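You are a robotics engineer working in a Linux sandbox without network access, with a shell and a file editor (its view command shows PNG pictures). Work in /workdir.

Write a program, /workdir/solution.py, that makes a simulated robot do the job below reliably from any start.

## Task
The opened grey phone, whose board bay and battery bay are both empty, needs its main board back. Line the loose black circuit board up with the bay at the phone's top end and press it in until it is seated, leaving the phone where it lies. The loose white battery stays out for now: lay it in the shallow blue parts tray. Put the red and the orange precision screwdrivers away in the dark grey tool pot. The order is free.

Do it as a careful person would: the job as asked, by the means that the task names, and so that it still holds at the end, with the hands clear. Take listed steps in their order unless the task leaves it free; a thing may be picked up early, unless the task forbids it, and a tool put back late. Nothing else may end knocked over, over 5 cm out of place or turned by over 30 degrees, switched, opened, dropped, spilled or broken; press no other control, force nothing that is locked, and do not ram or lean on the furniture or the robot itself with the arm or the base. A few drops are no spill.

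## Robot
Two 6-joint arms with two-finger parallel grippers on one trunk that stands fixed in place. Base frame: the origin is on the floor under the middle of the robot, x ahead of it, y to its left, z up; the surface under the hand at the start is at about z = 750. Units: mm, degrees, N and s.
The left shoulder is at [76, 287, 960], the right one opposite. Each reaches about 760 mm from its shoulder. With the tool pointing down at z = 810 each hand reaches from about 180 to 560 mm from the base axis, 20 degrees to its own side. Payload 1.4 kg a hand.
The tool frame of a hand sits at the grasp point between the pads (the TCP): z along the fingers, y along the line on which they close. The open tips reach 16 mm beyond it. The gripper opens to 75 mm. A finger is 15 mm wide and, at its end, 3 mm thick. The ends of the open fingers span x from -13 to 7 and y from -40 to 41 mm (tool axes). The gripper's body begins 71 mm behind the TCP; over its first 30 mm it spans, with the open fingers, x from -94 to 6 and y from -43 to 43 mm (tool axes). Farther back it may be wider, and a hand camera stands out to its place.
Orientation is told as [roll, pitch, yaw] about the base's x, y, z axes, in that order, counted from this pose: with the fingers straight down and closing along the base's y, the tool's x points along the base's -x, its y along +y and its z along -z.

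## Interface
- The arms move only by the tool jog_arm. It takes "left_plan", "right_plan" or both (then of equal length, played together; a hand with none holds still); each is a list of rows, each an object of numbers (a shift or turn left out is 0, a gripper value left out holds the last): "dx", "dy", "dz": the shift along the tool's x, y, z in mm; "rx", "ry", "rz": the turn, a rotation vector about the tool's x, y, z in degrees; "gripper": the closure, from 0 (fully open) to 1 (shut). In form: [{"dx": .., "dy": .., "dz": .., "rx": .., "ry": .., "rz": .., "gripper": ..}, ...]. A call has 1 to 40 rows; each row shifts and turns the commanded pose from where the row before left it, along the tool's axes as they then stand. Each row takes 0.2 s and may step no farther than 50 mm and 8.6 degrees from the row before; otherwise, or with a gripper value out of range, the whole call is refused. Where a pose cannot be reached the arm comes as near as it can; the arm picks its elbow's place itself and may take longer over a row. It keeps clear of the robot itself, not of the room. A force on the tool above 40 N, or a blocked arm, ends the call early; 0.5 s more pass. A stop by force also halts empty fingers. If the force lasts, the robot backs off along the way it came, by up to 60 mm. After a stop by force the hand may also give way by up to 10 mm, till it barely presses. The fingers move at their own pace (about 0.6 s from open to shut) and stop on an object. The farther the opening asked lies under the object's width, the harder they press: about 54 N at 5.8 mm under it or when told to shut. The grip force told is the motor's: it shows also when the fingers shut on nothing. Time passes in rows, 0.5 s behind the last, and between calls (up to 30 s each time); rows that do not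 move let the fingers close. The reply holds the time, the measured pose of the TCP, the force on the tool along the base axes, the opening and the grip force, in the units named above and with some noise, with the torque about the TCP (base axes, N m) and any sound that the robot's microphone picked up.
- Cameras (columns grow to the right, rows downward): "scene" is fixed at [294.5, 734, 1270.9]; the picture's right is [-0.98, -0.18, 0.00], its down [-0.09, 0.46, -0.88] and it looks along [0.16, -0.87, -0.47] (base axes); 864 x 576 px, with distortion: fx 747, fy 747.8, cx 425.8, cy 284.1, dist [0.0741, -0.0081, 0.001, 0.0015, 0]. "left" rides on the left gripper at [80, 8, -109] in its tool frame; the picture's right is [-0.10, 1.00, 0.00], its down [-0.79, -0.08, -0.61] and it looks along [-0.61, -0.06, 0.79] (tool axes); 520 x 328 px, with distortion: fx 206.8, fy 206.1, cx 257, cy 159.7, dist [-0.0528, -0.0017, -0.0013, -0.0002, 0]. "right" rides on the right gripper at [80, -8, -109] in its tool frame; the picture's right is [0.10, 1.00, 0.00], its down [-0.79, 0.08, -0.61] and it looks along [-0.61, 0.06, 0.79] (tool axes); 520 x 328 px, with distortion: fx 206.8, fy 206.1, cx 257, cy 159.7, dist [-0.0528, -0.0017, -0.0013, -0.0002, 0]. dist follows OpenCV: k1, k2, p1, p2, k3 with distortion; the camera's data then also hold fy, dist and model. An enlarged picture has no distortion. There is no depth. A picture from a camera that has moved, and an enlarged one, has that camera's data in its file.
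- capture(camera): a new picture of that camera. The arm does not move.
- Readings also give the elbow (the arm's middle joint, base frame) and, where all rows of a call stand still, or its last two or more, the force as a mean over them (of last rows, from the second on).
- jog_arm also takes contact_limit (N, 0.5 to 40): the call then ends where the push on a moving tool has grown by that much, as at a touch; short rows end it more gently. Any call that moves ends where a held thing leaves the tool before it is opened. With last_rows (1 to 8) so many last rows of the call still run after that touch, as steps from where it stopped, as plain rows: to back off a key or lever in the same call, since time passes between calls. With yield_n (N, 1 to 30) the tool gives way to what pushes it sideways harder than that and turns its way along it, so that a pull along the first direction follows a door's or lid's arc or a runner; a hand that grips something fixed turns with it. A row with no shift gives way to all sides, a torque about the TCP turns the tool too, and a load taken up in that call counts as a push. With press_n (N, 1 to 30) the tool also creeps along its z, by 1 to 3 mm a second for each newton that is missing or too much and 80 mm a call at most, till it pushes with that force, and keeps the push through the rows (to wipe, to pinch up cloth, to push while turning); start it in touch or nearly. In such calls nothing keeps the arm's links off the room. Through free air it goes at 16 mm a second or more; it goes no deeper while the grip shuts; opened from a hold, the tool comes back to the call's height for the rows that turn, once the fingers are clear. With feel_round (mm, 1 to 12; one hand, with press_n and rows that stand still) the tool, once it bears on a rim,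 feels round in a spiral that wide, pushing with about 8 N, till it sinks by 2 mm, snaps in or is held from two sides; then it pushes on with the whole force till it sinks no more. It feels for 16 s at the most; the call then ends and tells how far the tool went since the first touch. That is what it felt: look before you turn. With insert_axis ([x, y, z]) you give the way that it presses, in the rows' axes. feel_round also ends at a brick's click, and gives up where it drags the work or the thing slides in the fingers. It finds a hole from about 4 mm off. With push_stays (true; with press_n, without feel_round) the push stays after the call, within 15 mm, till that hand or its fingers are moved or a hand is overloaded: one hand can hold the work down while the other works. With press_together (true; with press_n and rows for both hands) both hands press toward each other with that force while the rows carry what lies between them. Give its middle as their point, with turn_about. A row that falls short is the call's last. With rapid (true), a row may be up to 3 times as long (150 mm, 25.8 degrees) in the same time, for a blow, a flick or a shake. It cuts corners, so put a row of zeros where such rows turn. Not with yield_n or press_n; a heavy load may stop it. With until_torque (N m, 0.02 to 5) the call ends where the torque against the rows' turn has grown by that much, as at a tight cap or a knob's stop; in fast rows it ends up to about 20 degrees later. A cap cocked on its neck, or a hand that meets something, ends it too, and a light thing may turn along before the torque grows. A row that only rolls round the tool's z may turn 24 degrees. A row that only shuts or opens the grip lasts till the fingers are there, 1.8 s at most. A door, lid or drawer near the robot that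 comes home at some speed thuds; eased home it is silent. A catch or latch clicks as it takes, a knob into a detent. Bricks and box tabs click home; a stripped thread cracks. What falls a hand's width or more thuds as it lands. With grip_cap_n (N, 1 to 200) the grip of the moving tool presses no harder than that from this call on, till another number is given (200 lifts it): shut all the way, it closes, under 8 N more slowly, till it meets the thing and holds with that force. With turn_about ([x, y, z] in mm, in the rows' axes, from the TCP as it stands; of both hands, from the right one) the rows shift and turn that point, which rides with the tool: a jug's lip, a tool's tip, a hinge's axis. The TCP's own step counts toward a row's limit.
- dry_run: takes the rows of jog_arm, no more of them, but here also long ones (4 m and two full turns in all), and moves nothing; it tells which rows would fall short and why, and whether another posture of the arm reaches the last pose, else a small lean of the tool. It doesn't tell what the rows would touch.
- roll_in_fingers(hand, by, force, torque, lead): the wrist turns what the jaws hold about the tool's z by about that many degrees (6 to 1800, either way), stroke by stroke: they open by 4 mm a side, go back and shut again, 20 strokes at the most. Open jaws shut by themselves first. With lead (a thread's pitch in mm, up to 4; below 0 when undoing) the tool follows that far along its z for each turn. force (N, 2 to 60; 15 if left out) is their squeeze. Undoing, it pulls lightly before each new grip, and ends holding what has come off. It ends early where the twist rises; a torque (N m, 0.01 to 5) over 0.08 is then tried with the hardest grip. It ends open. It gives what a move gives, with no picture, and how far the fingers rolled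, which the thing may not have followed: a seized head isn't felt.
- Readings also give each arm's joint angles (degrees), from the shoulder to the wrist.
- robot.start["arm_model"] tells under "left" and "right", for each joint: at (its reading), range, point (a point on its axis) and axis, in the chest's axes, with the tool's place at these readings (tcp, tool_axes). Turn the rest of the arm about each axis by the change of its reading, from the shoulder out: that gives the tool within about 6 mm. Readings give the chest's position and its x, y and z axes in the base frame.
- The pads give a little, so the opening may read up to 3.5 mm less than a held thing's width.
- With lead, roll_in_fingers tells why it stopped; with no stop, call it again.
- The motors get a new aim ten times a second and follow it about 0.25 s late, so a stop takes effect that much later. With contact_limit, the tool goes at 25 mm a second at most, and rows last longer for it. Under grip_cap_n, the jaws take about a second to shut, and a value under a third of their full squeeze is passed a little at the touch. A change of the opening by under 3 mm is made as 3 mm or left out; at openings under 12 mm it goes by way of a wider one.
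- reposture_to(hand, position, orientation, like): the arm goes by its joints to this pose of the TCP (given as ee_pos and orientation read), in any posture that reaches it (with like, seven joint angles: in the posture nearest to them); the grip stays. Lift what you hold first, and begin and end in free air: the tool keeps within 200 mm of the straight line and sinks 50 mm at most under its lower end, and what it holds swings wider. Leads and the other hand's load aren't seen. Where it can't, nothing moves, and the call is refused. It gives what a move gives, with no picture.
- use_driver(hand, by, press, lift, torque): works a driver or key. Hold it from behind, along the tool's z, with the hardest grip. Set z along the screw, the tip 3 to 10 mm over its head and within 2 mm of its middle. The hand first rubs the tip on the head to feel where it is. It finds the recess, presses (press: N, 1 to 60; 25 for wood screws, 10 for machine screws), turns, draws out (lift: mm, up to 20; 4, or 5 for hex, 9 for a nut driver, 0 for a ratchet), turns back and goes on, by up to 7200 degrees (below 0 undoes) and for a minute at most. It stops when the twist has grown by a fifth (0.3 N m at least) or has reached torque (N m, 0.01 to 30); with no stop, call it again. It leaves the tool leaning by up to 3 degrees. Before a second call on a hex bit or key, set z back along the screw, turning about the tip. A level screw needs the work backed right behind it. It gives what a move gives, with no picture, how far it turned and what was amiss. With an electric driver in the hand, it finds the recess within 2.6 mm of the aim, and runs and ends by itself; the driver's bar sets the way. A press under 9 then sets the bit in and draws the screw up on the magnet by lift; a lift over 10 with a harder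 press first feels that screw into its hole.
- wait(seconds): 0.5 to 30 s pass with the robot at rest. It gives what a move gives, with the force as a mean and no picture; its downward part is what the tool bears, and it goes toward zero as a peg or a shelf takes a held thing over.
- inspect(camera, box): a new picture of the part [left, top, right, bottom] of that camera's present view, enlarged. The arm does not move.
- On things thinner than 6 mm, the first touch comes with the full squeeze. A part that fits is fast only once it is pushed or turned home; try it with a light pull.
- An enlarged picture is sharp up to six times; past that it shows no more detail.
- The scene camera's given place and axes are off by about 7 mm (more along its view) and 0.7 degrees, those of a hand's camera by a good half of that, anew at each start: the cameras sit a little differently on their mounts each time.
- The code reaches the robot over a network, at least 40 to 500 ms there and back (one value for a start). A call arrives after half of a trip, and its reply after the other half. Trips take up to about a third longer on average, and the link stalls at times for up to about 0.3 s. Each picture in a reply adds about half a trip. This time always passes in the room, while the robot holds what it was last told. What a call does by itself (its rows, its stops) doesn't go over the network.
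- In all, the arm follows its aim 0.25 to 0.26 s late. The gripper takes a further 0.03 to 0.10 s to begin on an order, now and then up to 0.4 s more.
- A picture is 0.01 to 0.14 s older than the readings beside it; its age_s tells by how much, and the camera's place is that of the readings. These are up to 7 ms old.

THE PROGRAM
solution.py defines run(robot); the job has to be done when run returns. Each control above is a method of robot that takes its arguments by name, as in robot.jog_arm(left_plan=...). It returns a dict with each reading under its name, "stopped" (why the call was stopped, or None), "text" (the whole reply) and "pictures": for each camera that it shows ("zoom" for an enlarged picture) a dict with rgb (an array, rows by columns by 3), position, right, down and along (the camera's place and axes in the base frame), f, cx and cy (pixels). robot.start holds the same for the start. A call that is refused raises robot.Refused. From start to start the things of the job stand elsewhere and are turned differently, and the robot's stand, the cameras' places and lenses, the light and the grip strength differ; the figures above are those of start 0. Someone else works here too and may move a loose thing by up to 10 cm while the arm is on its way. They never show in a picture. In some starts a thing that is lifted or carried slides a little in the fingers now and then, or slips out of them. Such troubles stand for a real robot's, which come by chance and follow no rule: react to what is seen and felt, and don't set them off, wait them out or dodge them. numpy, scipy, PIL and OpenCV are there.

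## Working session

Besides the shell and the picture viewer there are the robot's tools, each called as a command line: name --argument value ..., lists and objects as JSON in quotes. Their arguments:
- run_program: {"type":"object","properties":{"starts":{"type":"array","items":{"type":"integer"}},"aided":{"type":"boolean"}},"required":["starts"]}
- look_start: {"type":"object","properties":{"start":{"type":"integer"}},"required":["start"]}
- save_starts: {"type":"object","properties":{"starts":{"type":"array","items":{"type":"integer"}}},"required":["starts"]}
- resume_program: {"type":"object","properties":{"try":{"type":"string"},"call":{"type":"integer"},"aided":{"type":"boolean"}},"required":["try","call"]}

Start 0 reads:
clock: 0.0
left_ee_pos: [249.4, 110.5, 1021.3]
left_orientation: [-0.2, -0.1, -0.2]
left_wrist_force: [-0.5, -0.3, 0.7]
left_moment: [-0.02, 0.01, -0.03]
left_grip_width: 74.9
left_finger_force: 0.0
left_joint angles: [39.0, 6.7, 0.0, 88.0, 85.1, 89.9, 38.8]
left_elbow: [99.9, 268.0, 1222.0]
right_ee_pos: [253.2, -99.5, 1021.4]
right_orientation: [0.6, 0.1, 0.1]
right_wrist_force: [-0.8, -1.1, -1.2]
right_moment: [-0.01, 0.0, 0.0]
right_grip_width: 74.9
right_finger_force: 0.0
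right_joint angles: [40.0, 8.9, 0.0, 85.6, 85.3, 89.5, 39.8]
right_elbow: [106.0, -261.1, 1221.1]
chest position: [0.0, 0.1, 960.0]
chest axes: [[1.0, 0.0, 0.0], [0.0, 1.0, 0.0], [0.0, 0.0, 1.0]]
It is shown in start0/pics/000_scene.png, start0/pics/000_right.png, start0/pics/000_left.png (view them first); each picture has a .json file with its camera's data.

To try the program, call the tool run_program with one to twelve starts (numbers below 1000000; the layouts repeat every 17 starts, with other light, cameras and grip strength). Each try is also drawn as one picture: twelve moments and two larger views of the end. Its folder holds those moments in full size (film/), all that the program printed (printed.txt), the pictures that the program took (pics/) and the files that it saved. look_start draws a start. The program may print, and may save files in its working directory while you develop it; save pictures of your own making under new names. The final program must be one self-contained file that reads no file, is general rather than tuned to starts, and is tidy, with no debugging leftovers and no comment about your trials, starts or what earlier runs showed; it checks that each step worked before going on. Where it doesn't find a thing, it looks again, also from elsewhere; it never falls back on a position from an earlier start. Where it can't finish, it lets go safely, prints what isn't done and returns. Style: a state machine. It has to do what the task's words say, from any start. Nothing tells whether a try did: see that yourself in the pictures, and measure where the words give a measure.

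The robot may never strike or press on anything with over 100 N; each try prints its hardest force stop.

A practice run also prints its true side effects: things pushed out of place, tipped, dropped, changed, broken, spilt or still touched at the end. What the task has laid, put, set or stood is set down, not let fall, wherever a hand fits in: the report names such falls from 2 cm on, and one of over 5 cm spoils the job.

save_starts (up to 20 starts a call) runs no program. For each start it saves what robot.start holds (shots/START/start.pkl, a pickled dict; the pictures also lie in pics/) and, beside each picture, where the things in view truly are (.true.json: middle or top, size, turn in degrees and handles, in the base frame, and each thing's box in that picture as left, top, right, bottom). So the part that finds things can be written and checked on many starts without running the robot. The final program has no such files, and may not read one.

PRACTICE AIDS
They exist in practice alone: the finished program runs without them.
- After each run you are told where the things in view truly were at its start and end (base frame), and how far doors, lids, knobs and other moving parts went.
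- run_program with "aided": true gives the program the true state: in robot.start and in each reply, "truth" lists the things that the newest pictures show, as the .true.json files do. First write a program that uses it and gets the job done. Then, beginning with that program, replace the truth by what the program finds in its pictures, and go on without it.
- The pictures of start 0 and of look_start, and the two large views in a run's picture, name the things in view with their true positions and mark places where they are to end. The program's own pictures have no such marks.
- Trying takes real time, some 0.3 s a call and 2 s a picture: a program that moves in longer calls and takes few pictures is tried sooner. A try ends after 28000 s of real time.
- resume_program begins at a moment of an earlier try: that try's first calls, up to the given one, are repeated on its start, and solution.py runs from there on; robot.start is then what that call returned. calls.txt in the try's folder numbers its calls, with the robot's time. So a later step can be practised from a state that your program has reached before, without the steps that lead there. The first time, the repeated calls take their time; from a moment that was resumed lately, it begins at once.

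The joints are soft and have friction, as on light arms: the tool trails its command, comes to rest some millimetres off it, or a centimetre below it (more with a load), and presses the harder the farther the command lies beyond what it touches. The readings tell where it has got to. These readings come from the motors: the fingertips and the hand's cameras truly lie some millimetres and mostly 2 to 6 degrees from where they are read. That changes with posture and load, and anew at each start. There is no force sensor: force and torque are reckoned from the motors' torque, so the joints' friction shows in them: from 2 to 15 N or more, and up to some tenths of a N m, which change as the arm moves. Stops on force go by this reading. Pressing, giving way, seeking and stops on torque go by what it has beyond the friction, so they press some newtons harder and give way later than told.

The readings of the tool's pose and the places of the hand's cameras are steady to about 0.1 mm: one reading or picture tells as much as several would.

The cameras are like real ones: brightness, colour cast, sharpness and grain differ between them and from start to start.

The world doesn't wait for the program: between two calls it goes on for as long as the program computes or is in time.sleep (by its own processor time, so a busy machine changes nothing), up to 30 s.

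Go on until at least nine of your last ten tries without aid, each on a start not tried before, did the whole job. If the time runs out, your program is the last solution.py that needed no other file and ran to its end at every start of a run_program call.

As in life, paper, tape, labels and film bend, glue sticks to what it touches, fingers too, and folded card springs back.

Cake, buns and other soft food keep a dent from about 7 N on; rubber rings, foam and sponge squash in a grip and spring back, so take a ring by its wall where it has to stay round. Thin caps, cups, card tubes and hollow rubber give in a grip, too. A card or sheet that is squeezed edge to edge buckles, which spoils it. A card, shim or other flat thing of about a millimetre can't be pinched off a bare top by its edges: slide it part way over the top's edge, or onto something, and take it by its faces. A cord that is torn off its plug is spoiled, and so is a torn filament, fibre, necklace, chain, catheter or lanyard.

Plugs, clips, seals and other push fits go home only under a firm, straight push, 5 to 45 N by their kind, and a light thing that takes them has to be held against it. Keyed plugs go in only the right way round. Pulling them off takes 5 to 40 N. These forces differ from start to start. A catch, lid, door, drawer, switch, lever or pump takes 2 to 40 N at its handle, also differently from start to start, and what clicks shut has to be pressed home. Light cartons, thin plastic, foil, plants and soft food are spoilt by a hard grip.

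```bash
cd /workdir && ls -laR . | head -50 && cat start0/pics/*.json && nproc && free -g && python3 -c "import cv2, numpy, scipy; print(cv2.__version__, numpy.__version__, scipy.__version__)"
```

```text
.:
total 16
drwxr-xr-x  4 agent agent 4096 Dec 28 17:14 .
drwxr-xr-x 22 root  root  4096 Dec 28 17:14 ..
drwxr-xr-x  2 agent agent 4096 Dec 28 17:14 pics
drwxr-xr-x  3 agent agent 4096 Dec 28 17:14 start0

./pics:
total 8
drwxr-xr-x 2 agent agent 4096 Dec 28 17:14 .
drwxr-xr-x 4 agent agent 4096 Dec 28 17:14 ..

./start0:
total 12
drwxr-xr-x 3 agent agent 4096 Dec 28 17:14 .
drwxr-xr-x 4 agent agent 4096 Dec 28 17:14 ..
drwxr-xr-x 2 agent agent 4096 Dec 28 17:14 pics

./start0/pics:
total 1136
drwxr-xr-x 2 agent agent   4096 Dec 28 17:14 .
drwxr-xr-x 3 agent agent   4096 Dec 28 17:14 ..
-rw-r--r-- 1 agent agent    279 Jan  1  1970 000_left.json
-rw-r--r-- 1 agent agent 245952 Jan  1  1970 000_left.png
-rw-r--r-- 1 agent agent    275 Jan  1  1970 000_right.json
-rw-r--r-- 1 agent agent 267990 Jan  1  1970 000_right.png
-rw-r--r-- 1 agent agent    273 Jan  1  1970 000_scene.json
-rw-r--r-- 1 agent agent 620960 Jan  1  1970 000_scene.png
{"position": [169.3, 119.0, 1130.4], "right": [0.1011, 0.9948, -0.0044], "down": [0.7856, -0.0772, 0.6138], "along": [0.6103, -0.0655, -0.7894], "f": 206.8, "cx": 257.0, "cy": 159.7, "fy": 206.1, "dist": [-0.0528, -0.0017, -0.0013, -0.0002, 0], "model": "radial", "age_s": 0.038}{"position": [173.9, -109.1, 1132.2], "right": [-0.0999, 0.995, 0.0084], "down": [0.7883, 0.074, 0.6108], "along": [0.6071, 0.0676, -0.7917], "f": 206.8, "cx": 257.0, "cy": 159.7, "fy": 206.1, "dist": [-0.0528, -0.0017, -0.0013, -0.0002, 0], "model": "radial", "age_s": 0.04}{"position": [294.5, 734.0, 1270.9], "right": [-0.9829, -0.184, 0.0], "down": [-0.0868, 0.4635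, -0.8818], "along": [0.1623, -0.8668, -0.4716], "f": 747.0, "cx": 425.8, "cy": 284.1, "fy": 747.8, "dist": [0.0741, -0.0081, 0.001, 0.0015, 0], "model": "radial", "age_s": 0.018}2
               total        used        free      shared  buff/cache   available
Mem:               3           0           3           0           0           3
Swap:              0           0           0
4.12.0 2.3.5 1.16.1
```

View /workdir/start0/pics/000_scene.png

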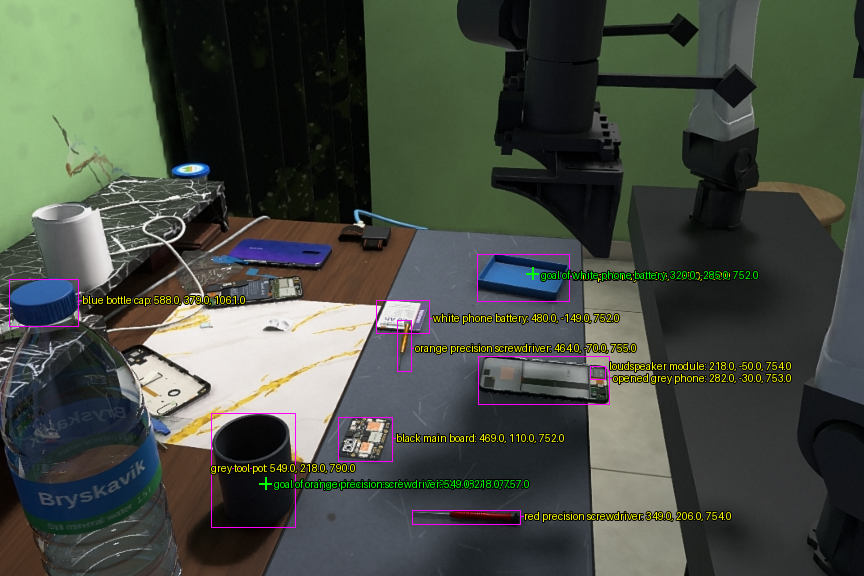

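View /workdir/start0/pics/000_right.png

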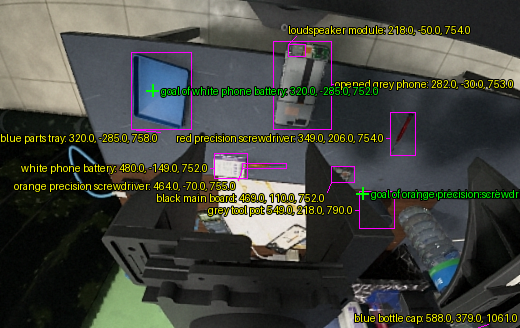

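View /workdir/start0/pics/000_left.png

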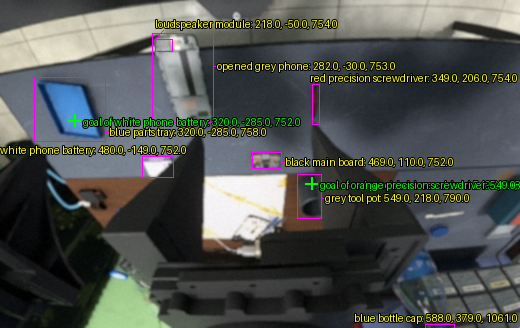

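save_starts --starts '[0,1,2,3,4,5,6,7,8,9,10,11,12,13,14,15,16]'

```text
shots/0: start.pkl, pics/000_scene.true.json, pics/000_right.true.json, pics/000_left.true.json
shots/1: start.pkl, pics/000_scene.true.json, pics/000_right.true.json, pics/000_left.true.json
shots/2: start.pkl, pics/000_scene.true.json, pics/000_right.true.json, pics/000_left.true.json
shots/3: start.pkl, pics/000_scene.true.json, pics/000_right.true.json, pics/000_left.true.json
shots/4: start.pkl, pics/000_scene.true.json, pics/000_right.true.json, pics/000_left.true.json
shots/5: start.pkl, pics/000_scene.true.json, pics/000_right.true.json, pics/000_left.true.json
shots/6: start.pkl, pics/000_scene.true.json, pics/000_right.true.json, pics/000_left.true.json
shots/7: start.pkl, pics/000_scene.true.json, pics/000_right.true.json, pics/000_left.true.json
shots/8: start.pkl, pics/000_scene.true.json, pics/000_right.true.json, pics/000_left.true.json
shots/9: start.pkl, pics/000_scene.true.json, pics/000_right.true.json, pics/000_left.true.json
shots/10: start.pkl, pics/000_scene.true.json, pics/000_right.true.json, pics/000_left.true.json
shots/11: start.pkl, pics/000_scene.true.json, pics/000_right.true.json, pics/000_left.true.json
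shots/12: start.pkl, pics/000_scene.true.json, pics/000_right.true.json, pics/000_left.true.json
shots/13: start.pkl, pics/000_scene.true.json, pics/000_right.true.json, pics/000_left.true.json
shots/14: start.pkl, pics/000_scene.true.json, pics/000_right.true.json, pics/000_left.true.json
shots/15: start.pkl, pics/000_scene.true.json, pics/000_right.true.json, pics/000_left.true.json
shots/16: start.pkl, pics/000_scene.true.json, pics/000_right.true.json, pics/000_left.true.json
```

```bash
cd /workdir && ls -R shots/0 && cat shots/0/pics/000_scene.true.json && python3 -c "
import pickle
s=pickle.load(open('shots/0/start.pkl','rb'))
for k,v in s.items():
    if k=='pictures':
        for c,p in v.items():
            print(c,{kk:(vv if kk!='rgb' else vv.shape) for kk,vv in p.items()})
    else: print(k,repr(v))
"
```

```text
shots/0:
pics
start.pkl

shots/0/pics:
000_left.json
000_left.png
000_left.true.json
000_right.json
000_right.png
000_right.true.json
000_scene.json
000_scene.png
000_scene.true.json
{"time_s": 0.0, "things": [{"name": "red precision screwdriver", "centre": [349.0, 206.0, 754.0], "size": [11.0, 11.0, 102.0], "yaw": -90.0, "tilt": 88, "foot_top_z": [745.0, 762.0], "box": [412, 510, 520, 524]}, {"name": "grey tool pot", "centre": [549.0, 218.0, 790.0], "size": [70.0, 68.0, 80.0], "yaw": 36.0, "tilt": 0, "foot_top_z": [750.0, 830.0], "box": [211, 413, 295, 527]}, {"name": "orange precision screwdriver", "centre": [464.0, -70.0, 755.0], "size": [11.0, 11.0, 102.0], "yaw": -8.0, "tilt": 85, "foot_top_z": [744.0, 767.0], "box": [397, 320, 411, 371]}, {"name": "white phone battery", "centre": [480.0, -149.0, 752.0], "size": [62.0, 75.0, 4.0], "yaw": 0.0, "tilt": 0, "foot_top_z": [750.0, 754.0], "box": [376, 300, 429, 333]}, {"name": "blue parts tray", "top":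 [320.0, -285.0, 752.0], "size": [108.0, 83.0], "yaw": -15.0}, {"name": "opened grey phone", "centre": [282.0, -30.0, 753.0], "size": [72.0, 151.0, 6.0], "yaw": -90.0, "tilt": 0, "foot_top_z": [750.0, 756.0], "box": [478, 356, 609, 404]}, {"name": "loudspeaker module", "centre": [218.0, -50.0, 754.0], "size": [25.0, 16.0, 3.0], "yaw": -90.0, "tilt": 0, "foot_top_z": [753.0, 756.0], "box": [590, 366, 605, 379]}, {"name": "blue parts tray", "centre": [320.0, -285.0, 758.0], "size": [120.0, 95.0, 16.0], "yaw": -11.0, "tilt": 0, "foot_top_z": [750.0, 766.0], "box": [477, 254, 569, 301]}, {"name": "black main board", "centre": [469.0, 110.0, 752.0], "size": [65.0, 44.0, 4.0], "yaw": -90.0, "tilt": 0, "foot_top_z": [750.0, 754.0], "box": [338, 417, 392, 461]}, {"name": "blue bottle cap", "centre": [588.0, 379.0, 1061.0], "size": [34.0, 34.0, 14.0], "yaw": -50.0, "tilt": 0, "foot_top_z": [1054.0, 1068.0], "box": [9, 279, 78, 326]}]}stopped None
text 'clock: 0.0\nleft_ee_pos: [249.4, 110.5, 1021.3]\nleft_orientation: [-0.2, -0.1, -0.2]\nleft_wrist_force: [-0.5, -0.3, 0.7]\nleft_moment: [-0.02, 0.01, -0.03]\nleft_grip_width: 74.9\nleft_finger_force: 0.0\nleft_joint angles: [39.0, 6.7, 0.0, 88.0, 85.1, 89.9, 38.8]\nleft_elbow: [99.9, 268.0, 1222.0]\nright_ee_pos: [253.2, -99.5, 1021.4]\nright_orientation: [0.6, 0.1, 0.1]\nright_wrist_force: [-0.8, -1.1, -1.2]\nright_moment: [-0.01, 0.0, 0.0]\nright_grip_width: 74.9\nright_finger_force: 0.0\nright_joint angles: [40.0, 8.9, 0.0, 85.6, 85.3, 89.5, 39.8]\nright_elbow: [106.0, -261.1, 1221.1]\nchest position: [0.0, 0.1, 960.0]\nchest axes: [[1.0, 0.0, 0.0], [0.0, 1.0, 0.0], [0.0, 0.0, 1.0]]'
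clock 0.0
left_ee_pos [249.4, 110.5, 1021.3]
left_orientation [-0.2, -0.1, -0.2]
left_wrist_force [-0.5, -0.3, 0.7]
left_moment [-0.02, 0.01, -0.03]
left_grip_width 74.9
left_finger_force 0.0
left_joint angles [39.0, 6.7, 0.0, 88.0, 85.1, 89.9, 38.8]
left_elbow [99.9, 268.0, 1222.0]
right_ee_pos [253.2, -99.5, 1021.4]
right_orientation [0.6, 0.1, 0.1]
right_wrist_force [-0.8, -1.1, -1.2]
right_moment [-0.01, 0.0, 0.0]
right_grip_width 74.9
right_finger_force 0.0
right_joint angles [40.0, 8.9, 0.0, 85.6, 85.3, 89.5, 39.8]
right_elbow [106.0, -261.1, 1221.1]
chest position [0.0, 0.1, 960.0]
chest axes [[1.0, 0.0, 0.0], [0.0, 1.0, 0.0], [0.0, 0.0, 1.0]]
scene {'position': array([ 294.5,  734. , 1270.9]), 'right': array([-0.9829, -0.184 ,  0.    ]), 'down': array([-0.0868,  0.4635, -0.8818]), 'along': array([ 0.1623, -0.8668, -0.4716]), 'f': 747.0, 'cx': 425.8, 'cy': 284.1, 'fy': 747.8, 'dist': array([ 0.0741, -0.0081,  0.001 ,  0.0015,  0.    ]), 'model': 'radial', 'age_s': 0.018, 'rgb': (576, 864, 3)}
right {'position': array([ 173.9, -109.1, 1132.2]), 'right': array([-0.0999,  0.995 ,  0.0084]), 'down': array([0.7883, 0.074 , 0.6108]), 'along': array([ 0.6071,  0.0676, -0.7917]), 'f': 206.8, 'cx': 257.0, 'cy': 159.7, 'fy': 206.1, 'dist': array([-0.0528, -0.0017, -0.0013, -0.0002,  0.    ]), 'model': 'radial', 'age_s': 0.04, 'rgb': (328, 520, 3)}
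left {'position': array([ 169.3,  119. , 1130.4]), 'right': array([ 0.1011,  0.9948, -0.0044]), 'down': array([ 0.7856, -0.0772,  0.6138]), 'along': array([ 0.6103, -0.0655, -0.7894]), 'f': 206.8, 'cx': 257.0, 'cy': 159.7, 'fy': 206.1, 'dist': array([-0.0528, -0.0017, -0.0013, -0.0002,  0.    ]), 'model': 'radial', 'age_s': 0.038, 'rgb': (328, 520, 3)}
arm_model {'left': {'at': [39.02, 6.72, 0.0, 88.05, 85.07, 89.91, 38.8], 'range': [[-148.0, 173.0], [-88.0, 118.0], [0.0, 0.0], [2.0, 175.0], [-88.0, 88.0], [2.0, 178.0], [-118.0, 118.0]], 'point': [[60.0, 300.0, -40.9], [75.5, 287.4, 0.0], [75.5, 287.4, 0.0], [99.5, 268.0, 262.2], [293.1, 111.1, 301.6], [323.9, 86.1, 227.8], [293.3, 110.9, 192.3]], 'axis': [[0.0, 0.0, -1.0], [0.6296, 0.7769, 0.0], [0.0, 0.0, 0.0], [0.6296, 0.7769, 0.0], [0.6296, 0.7769, 0.0], [0.7769, -0.6296, 0.0029], [-0.0012, 0.0031, 1.0]], 'slides': [False, False, False, False, False, False, False], 'tcp': [249.4, 110.6, 61.3], 'tool_axes': [[-1.0, 0.004, -0.0013], [0.004, 1.0, -0.0031], [0.0012, -0.0031, -1.0]]}, 'right': {'at': [39.95, 8.86, 0.0, 85.6, 85.28, 89.49, 39.83], 'range': [[-148.0, 173.0], [-88.0, 118.0], [0.0, 0.0], [2.0, 175.0], [-88.0, 88.0], [2.0, 178.0], [-118.0, 118.0]], 'point': [[60.0, -300.0, -40.9], [75.3, -287.1, 0.0], [75.3, -287.1, 0.0], [106.5, -261.0, 260.9], [297.3, -101.2, 301.6], [327.9, -75.6, 227.8], [297.5, -100.6, 192.3]], 'axis': [[0.0, 0.0, 1.0], [-0.6421, 0.7666, 0.0], [0.0, 0.0, 0.0], [-0.6421, 0.7666, 0.0], [-0.6421, 0.7666, 0.0], [-0.7666, -0.6421, -0.0046], [-0.0022, 0.0097, -1.0]], 'slides': [False, False, False, False, False, False, False], 'tcp': [253.2, -99.5, 61.4], 'tool_axes': [[-1.0, -0.0022, 0.0022], [-0.0021, 1.0, 0.0097], [-0.0022, 0.0097, -1.0]]}}
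```

```bash
cd /workdir && mkdir -p dev view && cat > dev/mont.py <<'E'
import cv2, numpy as np, sys
def mont(files, cols, out, scale=1.0, labels=None):
    ims=[cv2.imread(f) if isinstance(f,str) else f for f in files]
    h=max(i.shape[0] for i in ims); w=max(i.shape[1] for i in ims)
    rows=(len(ims)+cols-1)//cols
    M=np.zeros((rows*h,cols*w,3),np.uint8)
    for k,i in enumerate(ims):
        i=i.copy()
        if labels: cv2.putText(i,str(labels[k]),(5,20),0,0.6,(0,255,255),2)
        M[k//cols*h:k//cols*h+i.shape[0],k%cols*w:k%cols*w+i.shape[1]]=i
    if scale!=1: M=cv2.resize(M,None,fx=scale,fy=scale,interpolation=cv2.INTER_AREA if scale<1 else cv2.INTER_CUBIC)
    cv2.imwrite(out,M)
E
python3 -c "
import sys; sys.path.insert(0,'dev')
from mont import mont
mont([f'shots/{i}/pics/000_scene.png' for i in range(0,9)],3,'view/a.png',0.7,list(range(9)))
mont([f'shots/{i}/pics/000_scene.png' for i in range(9,17)],3,'view/b.png',0.7,list(range(9,17)))
import json,pickle
for i in range(17):
    T={}
    for c in ['scene','left','right']:
        for t in json.load(open(f'shots/{i}/pics/000_{c}.true.json'))['things']:
            if 'centre' in t: T[t['name']]=t
    s=pickle.load(open(f'shots/{i}/start.pkl','rb'))
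    print(i, s['pictures']['scene']['position'], s['left_ee_pos'], s['right_ee_pos'])
    print('   '+' | '.join(f\"{n.split()[0][:3]}-{n.split()[-1][:5]} {[int(v) for v in t['centre']]} {int(t['yaw'])}\" for n,t in sorted(T.items())))
"
```

```text
0 [ 294.5  734.  1270.9] [249.4, 110.5, 1021.3] [253.2, -99.5, 1021.4]
   bla-board [469, 110, 752] -90 | blu-cap [588, 379, 1061] -50 | blu-tray [320, -285, 758] -11 | gre-pot [549, 218, 790] 36 | lou-modul [218, -50, 754] -90 | ope-phone [282, -30, 753] -90 | ora-screw [464, -70, 755] -8 | red-screw [349, 206, 754] -90 | whi-batte [480, -149, 752] 0
1 [ 423.8 -789.5 1215. ] [278.1, 185.4, 1021.1] [254.8, -100.8, 1021.5]
   bla-board [469, 160, 752] -90 | blu-cap [588, 429, 1061] -50 | blu-tray [396, -222, 758] 76 | gre-pot [625, 311, 790] -116 | lar-bottl [588, 429, 907] -50 | lou-modul [218, 0, 754] -90 | ope-phone [282, 20, 753] -90 | ora-screw [464, -21, 755] -8 | red-screw [349, 256, 754] -90 | whi-batte [480, -99, 752] 0
2 [ 129.1 -695.4 1134.1] [295.7, 157.0, 1021.7] [256.2, -87.7, 1021.4]
   bla-board [519, 160, 752] -90 | blu-cap [638, 429, 1061] -50 | blu-tray [423, -151, 758] 103 | gre-pot [604, 237, 790] 45 | lou-modul [268, 0, 754] -90 | ope-phone [332, 20, 753] -90 | ora-screw [514, -21, 755] -8 | red-screw [399, 256, 754] -90 | whi-batte [530, -99, 752] 0
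3 [ 180.2  860.9 1159.9] [283.6, 275.2, 1021.2] [397.7, -303.4, 884.5]Traceback (most recent call last):
  File "<string>", line 14, in <module>
    print('   '+' | '.join(f"{n.split()[0][:3]}-{n.split()[-1][:5]} {[int(v) for v in t['centre']]} {int(t['yaw'])}" for n,t in sorted(T.items())))
                ~~~~~~~~~~^^^^^^^^^^^^^^^^^^^^^^^^^^^^^^^^^^^^^^^^^^^^^^^^^^^^^^^^^^^^^^^^^^^^^^^^^^^^^^^^^^^^^^^^^^^^^^^^^^^^^^^^^^^^^^^^^^^^^^^^
  File "<string>", line 14, in <genexpr>
    print('   '+' | '.join(f"{n.split()[0][:3]}-{n.split()[-1][:5]} {[int(v) for v in t['centre']]} {int(t['yaw'])}" for n,t in sorted(T.items())))
                                                                                                         ~^^^^^^^
KeyError: 'yaw'
```

View /workdir/view/a.png

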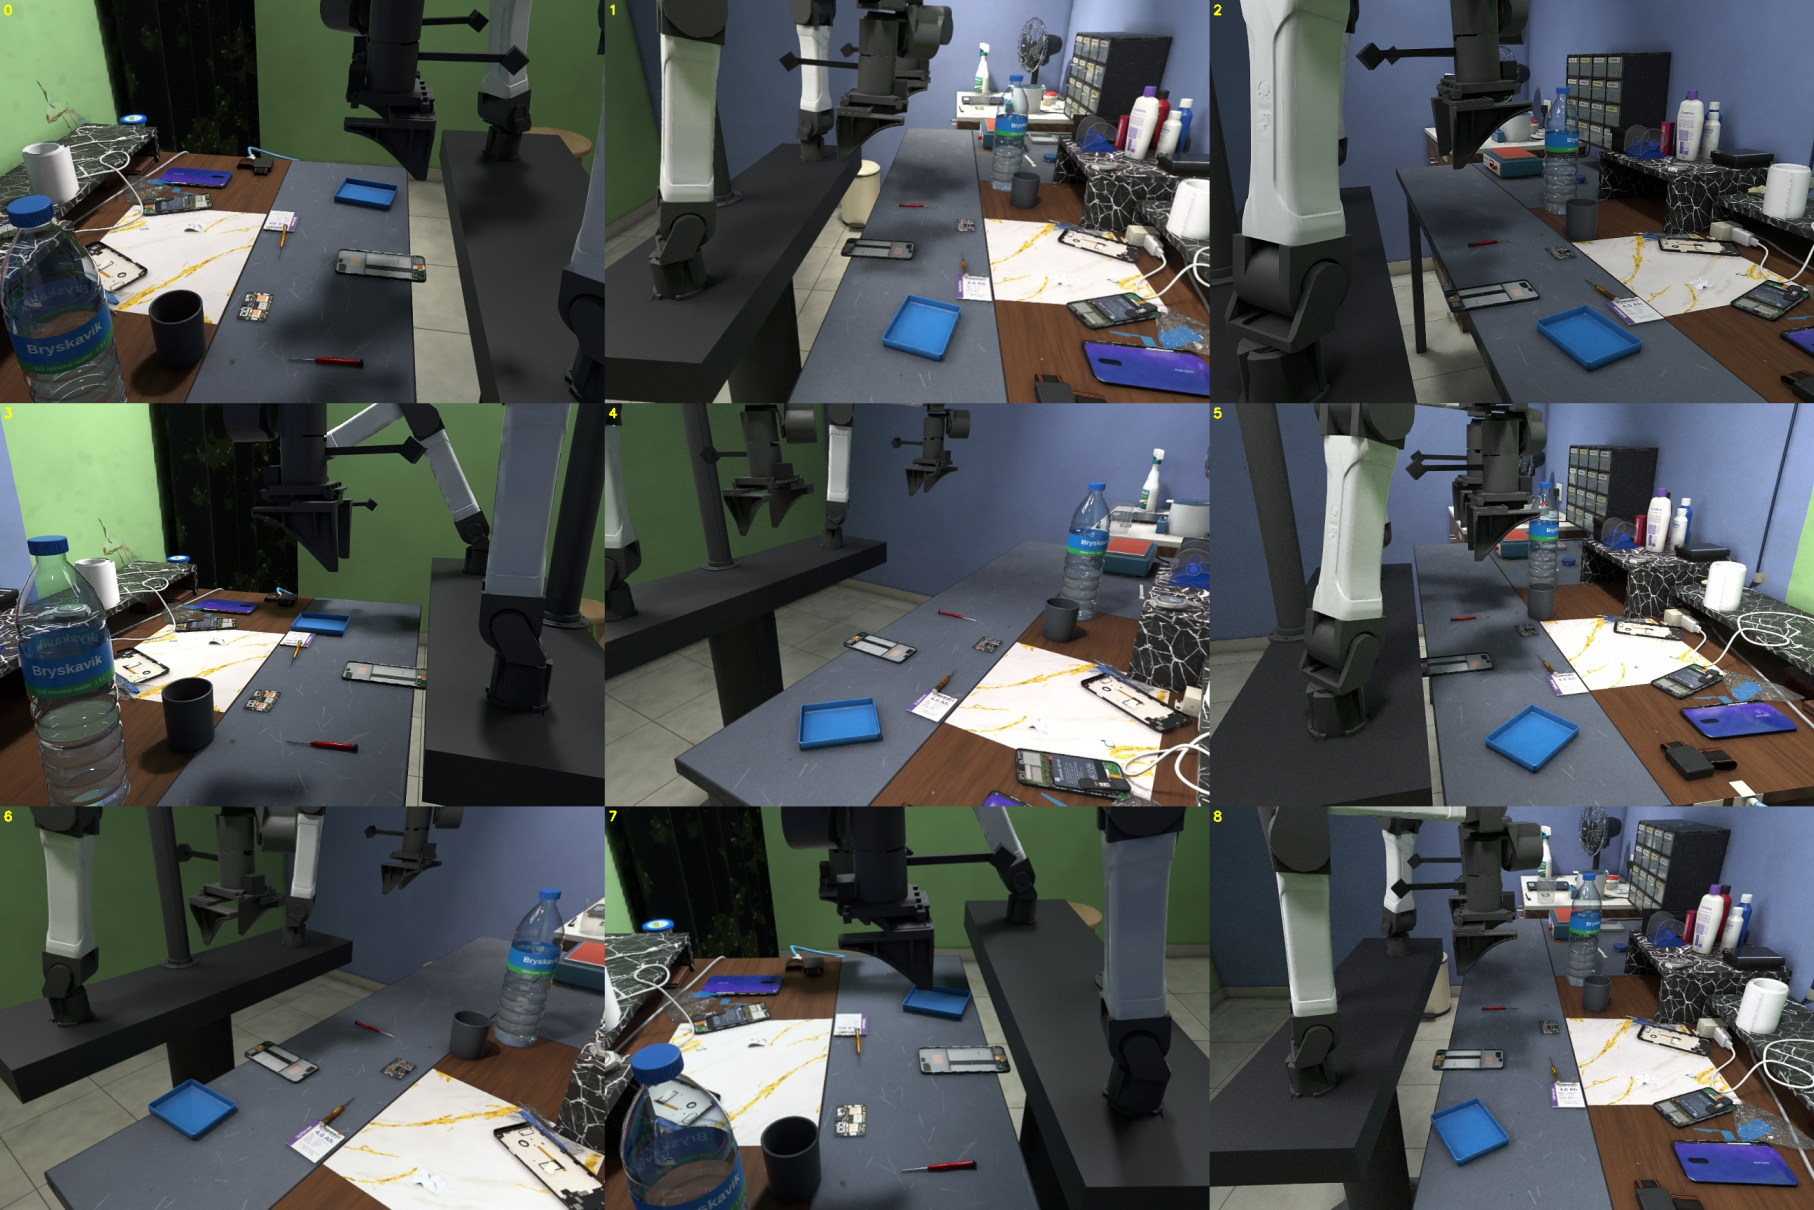

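View /workdir/view/b.png

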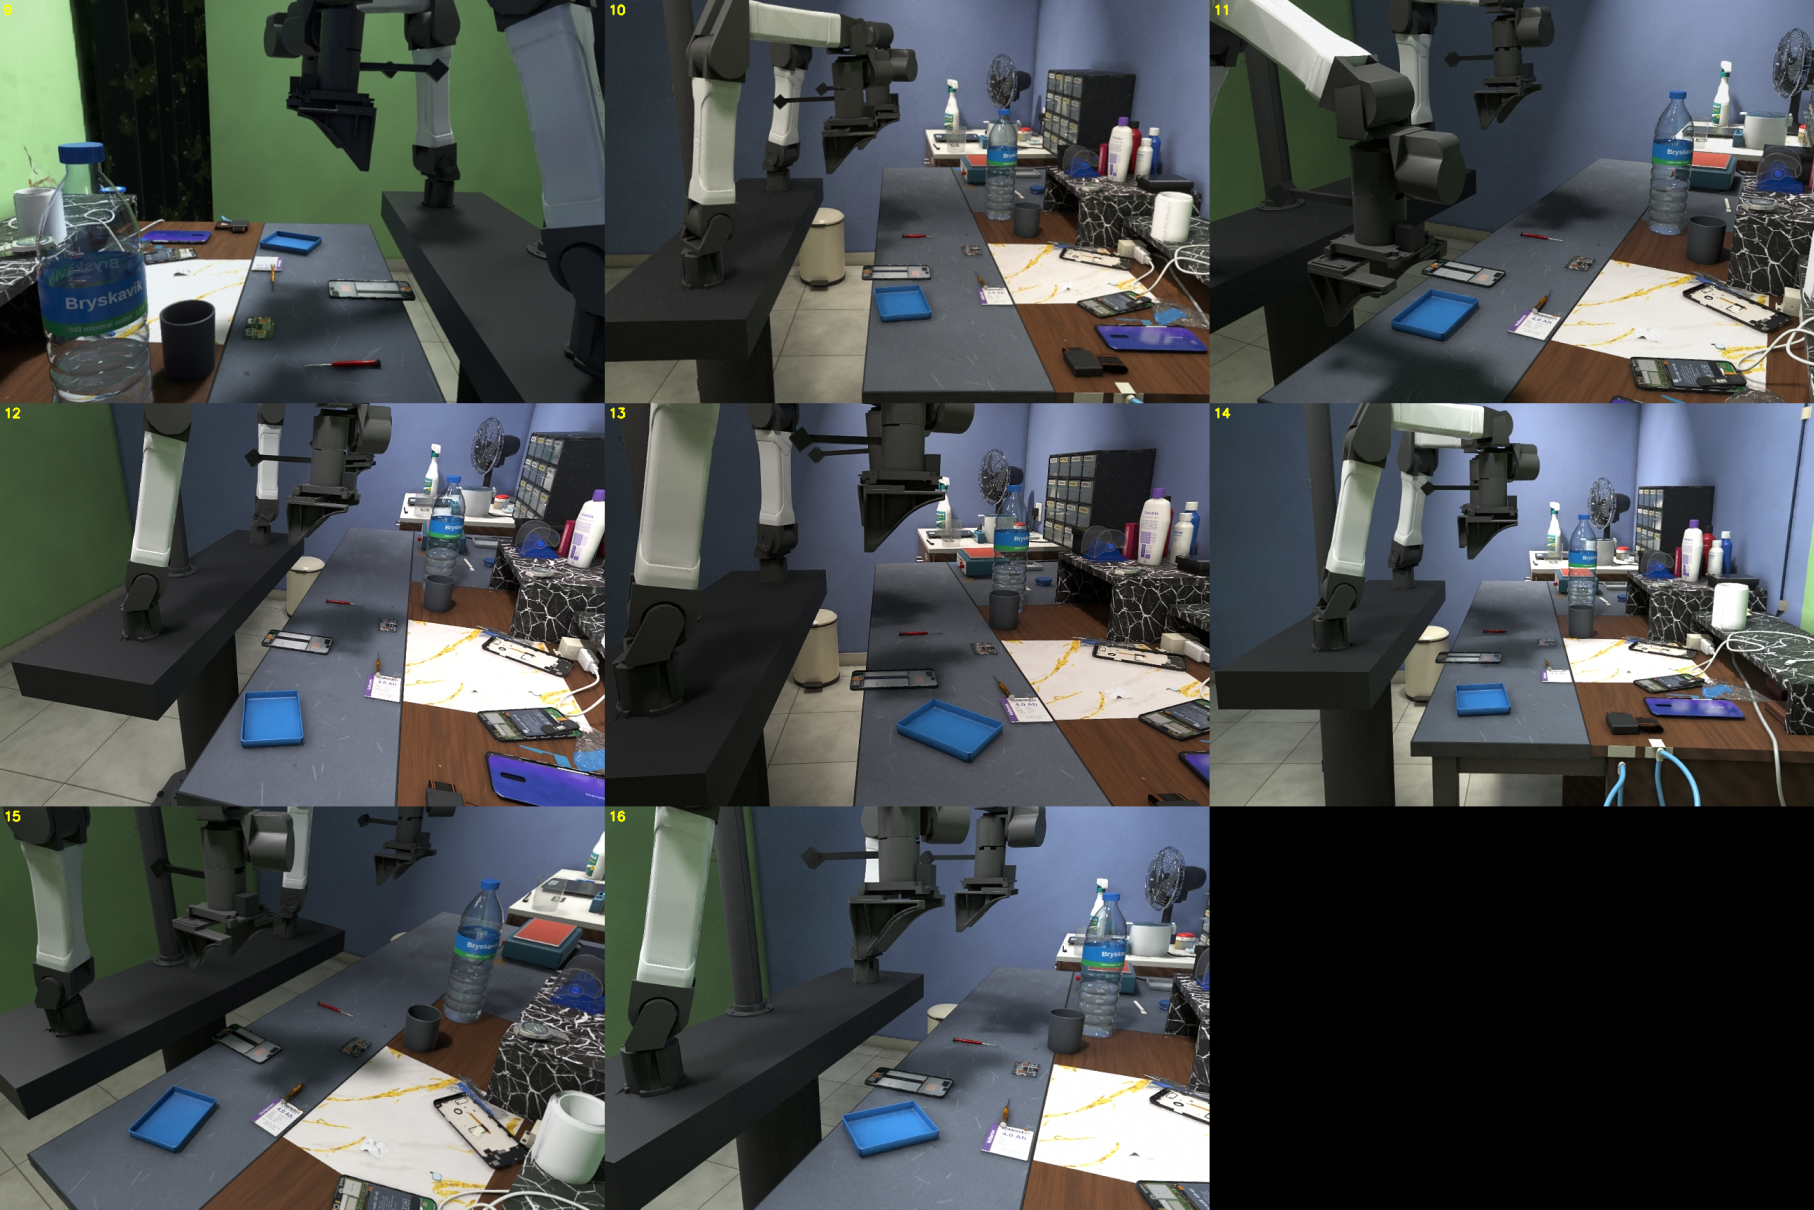

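```bash
cd /workdir && python3 -c "
import json,pickle
for i in range(17):
    T={}
    for c in ['scene','left','right']:
        for t in json.load(open(f'shots/{i}/pics/000_{c}.true.json'))['things']:
            if 'centre' in t: T[t['name']]=t
    s=pickle.load(open(f'shots/{i}/start.pkl','rb'))
    print(i, s['pictures']['scene']['position'], s['left_ee_pos'], s['left_orientation'], s['right_ee_pos'], s['right_orientation'], s['chest position'])
    for n,t in sorted(T.items()):
        if 'cap' in n: continue
        print('     ',n, [int(v) for v in t['centre']], t['size'], t.get('yaw'), t.get('tilt'), [k for k in t if k not in ('name','centre','size','yaw','tilt','foot_top_z','box')])
"
```

```text
0 [ 294.5  734.  1270.9] [249.4, 110.5, 1021.3] [-0.2, -0.1, -0.2] [253.2, -99.5, 1021.4] [0.6, 0.1, 0.1] [0.0, 0.1, 960.0]
      black main board [469, 110, 752] [65.0, 44.0, 4.0] -90.0 0 []
      blue parts tray [320, -285, 758] [120.0, 95.0, 16.0] -11.0 0 []
      grey tool pot [549, 218, 790] [70.0, 68.0, 80.0] 36.0 0 []
      loudspeaker module [218, -50, 754] [25.0, 16.0, 3.0] -90.0 0 []
      opened grey phone [282, -30, 753] [72.0, 151.0, 6.0] -90.0 0 []
      orange precision screwdriver [464, -70, 755] [11.0, 11.0, 102.0] -8.0 85 []
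      red precision screwdriver [349, 206, 754] [11.0, 11.0, 102.0] -90.0 88 []
      white phone battery [480, -149, 752] [62.0, 75.0, 4.0] 0.0 0 []
1 [ 423.8 -789.5 1215. ] [278.1, 185.4, 1021.1] [0.1, -0.2, -0.2] [254.8, -100.8, 1021.5] [0.3, -0.5, 0.0] [-0.0, -0.1, 960.0]
      black main board [469, 160, 752] [65.0, 44.0, 4.0] -90.0 0 []
      blue parts tray [396, -222, 758] [120.0, 95.0, 16.0] 76.0 0 []
      grey tool pot [625, 311, 790] [70.0, 68.0, 80.0] -116.0 0 []
      large water bottle [588, 429, 907] [86.0, 83.0, 315.0] -50.0 0 []
      loudspeaker module [218, 0, 754] [25.0, 16.0, 3.0] -90.0 0 []
      opened grey phone [282, 20, 753] [72.0, 151.0, 6.0] -90.0 0 []
      orange precision screwdriver [464, -21, 755] [11.0, 11.0, 102.0] -8.0 85 []
      red precision screwdriver [349, 256, 754] [11.0, 11.0, 102.0] -90.0 88 []
      white phone battery [480, -99, 752] [62.0, 75.0, 4.0] 0.0 0 []
2 [ 129.1 -695.4 1134.1] [295.7, 157.0, 1021.7] [0.2, -0.4, -0.1] [256.2, -87.7, 1021.4] [-0.3, 0.7, 0.2] [0.1, -0.0, 960.1]
      black main board [519, 160, 752] [65.0, 44.0, 4.0] -90.0 0 []
      blue parts tray [423, -151, 758] [120.0, 95.0, 16.0] 103.0 0 []
      grey tool pot [604, 237, 790] [70.0, 68.0, 80.0] 45.0 0 []
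      loudspeaker module [268, 0, 754] [25.0, 16.0, 3.0] -90.0 0 []
      opened grey phone [332, 20, 753] [72.0, 151.0, 6.0] -90.0 0 []
      orange precision screwdriver [514, -21, 755] [11.0, 11.0, 102.0] -8.0 85 []
      red precision screwdriver [399, 256, 754] [11.0, 11.0, 102.0] -90.0 88 []
      white phone battery [530, -99, 752] [62.0, 75.0, 4.0] 0.0 0 []
3 [ 180.2  860.9 1159.9] [283.6, 275.2, 1021.2] [0.3, -0.2, 0.1] [397.7, -303.4, 884.5] [-0.5, -0.1, -0.1] [0.1, -0.1, 960.0]
      black head mount plate [524, -294, 758] [50.0, 44.0, 17.0] -86.0 0 []Traceback (most recent call last):
  File "<string>", line 12, in <module>
    print('     ',n, [int(v) for v in t['centre']], t['size'], t.get('yaw'), t.get('tilt'), [k for k in t if k not in ('name','centre','size','yaw','tilt','foot_top_z','box')])
                                                    ~^^^^^^^^
KeyError: 'size'
```

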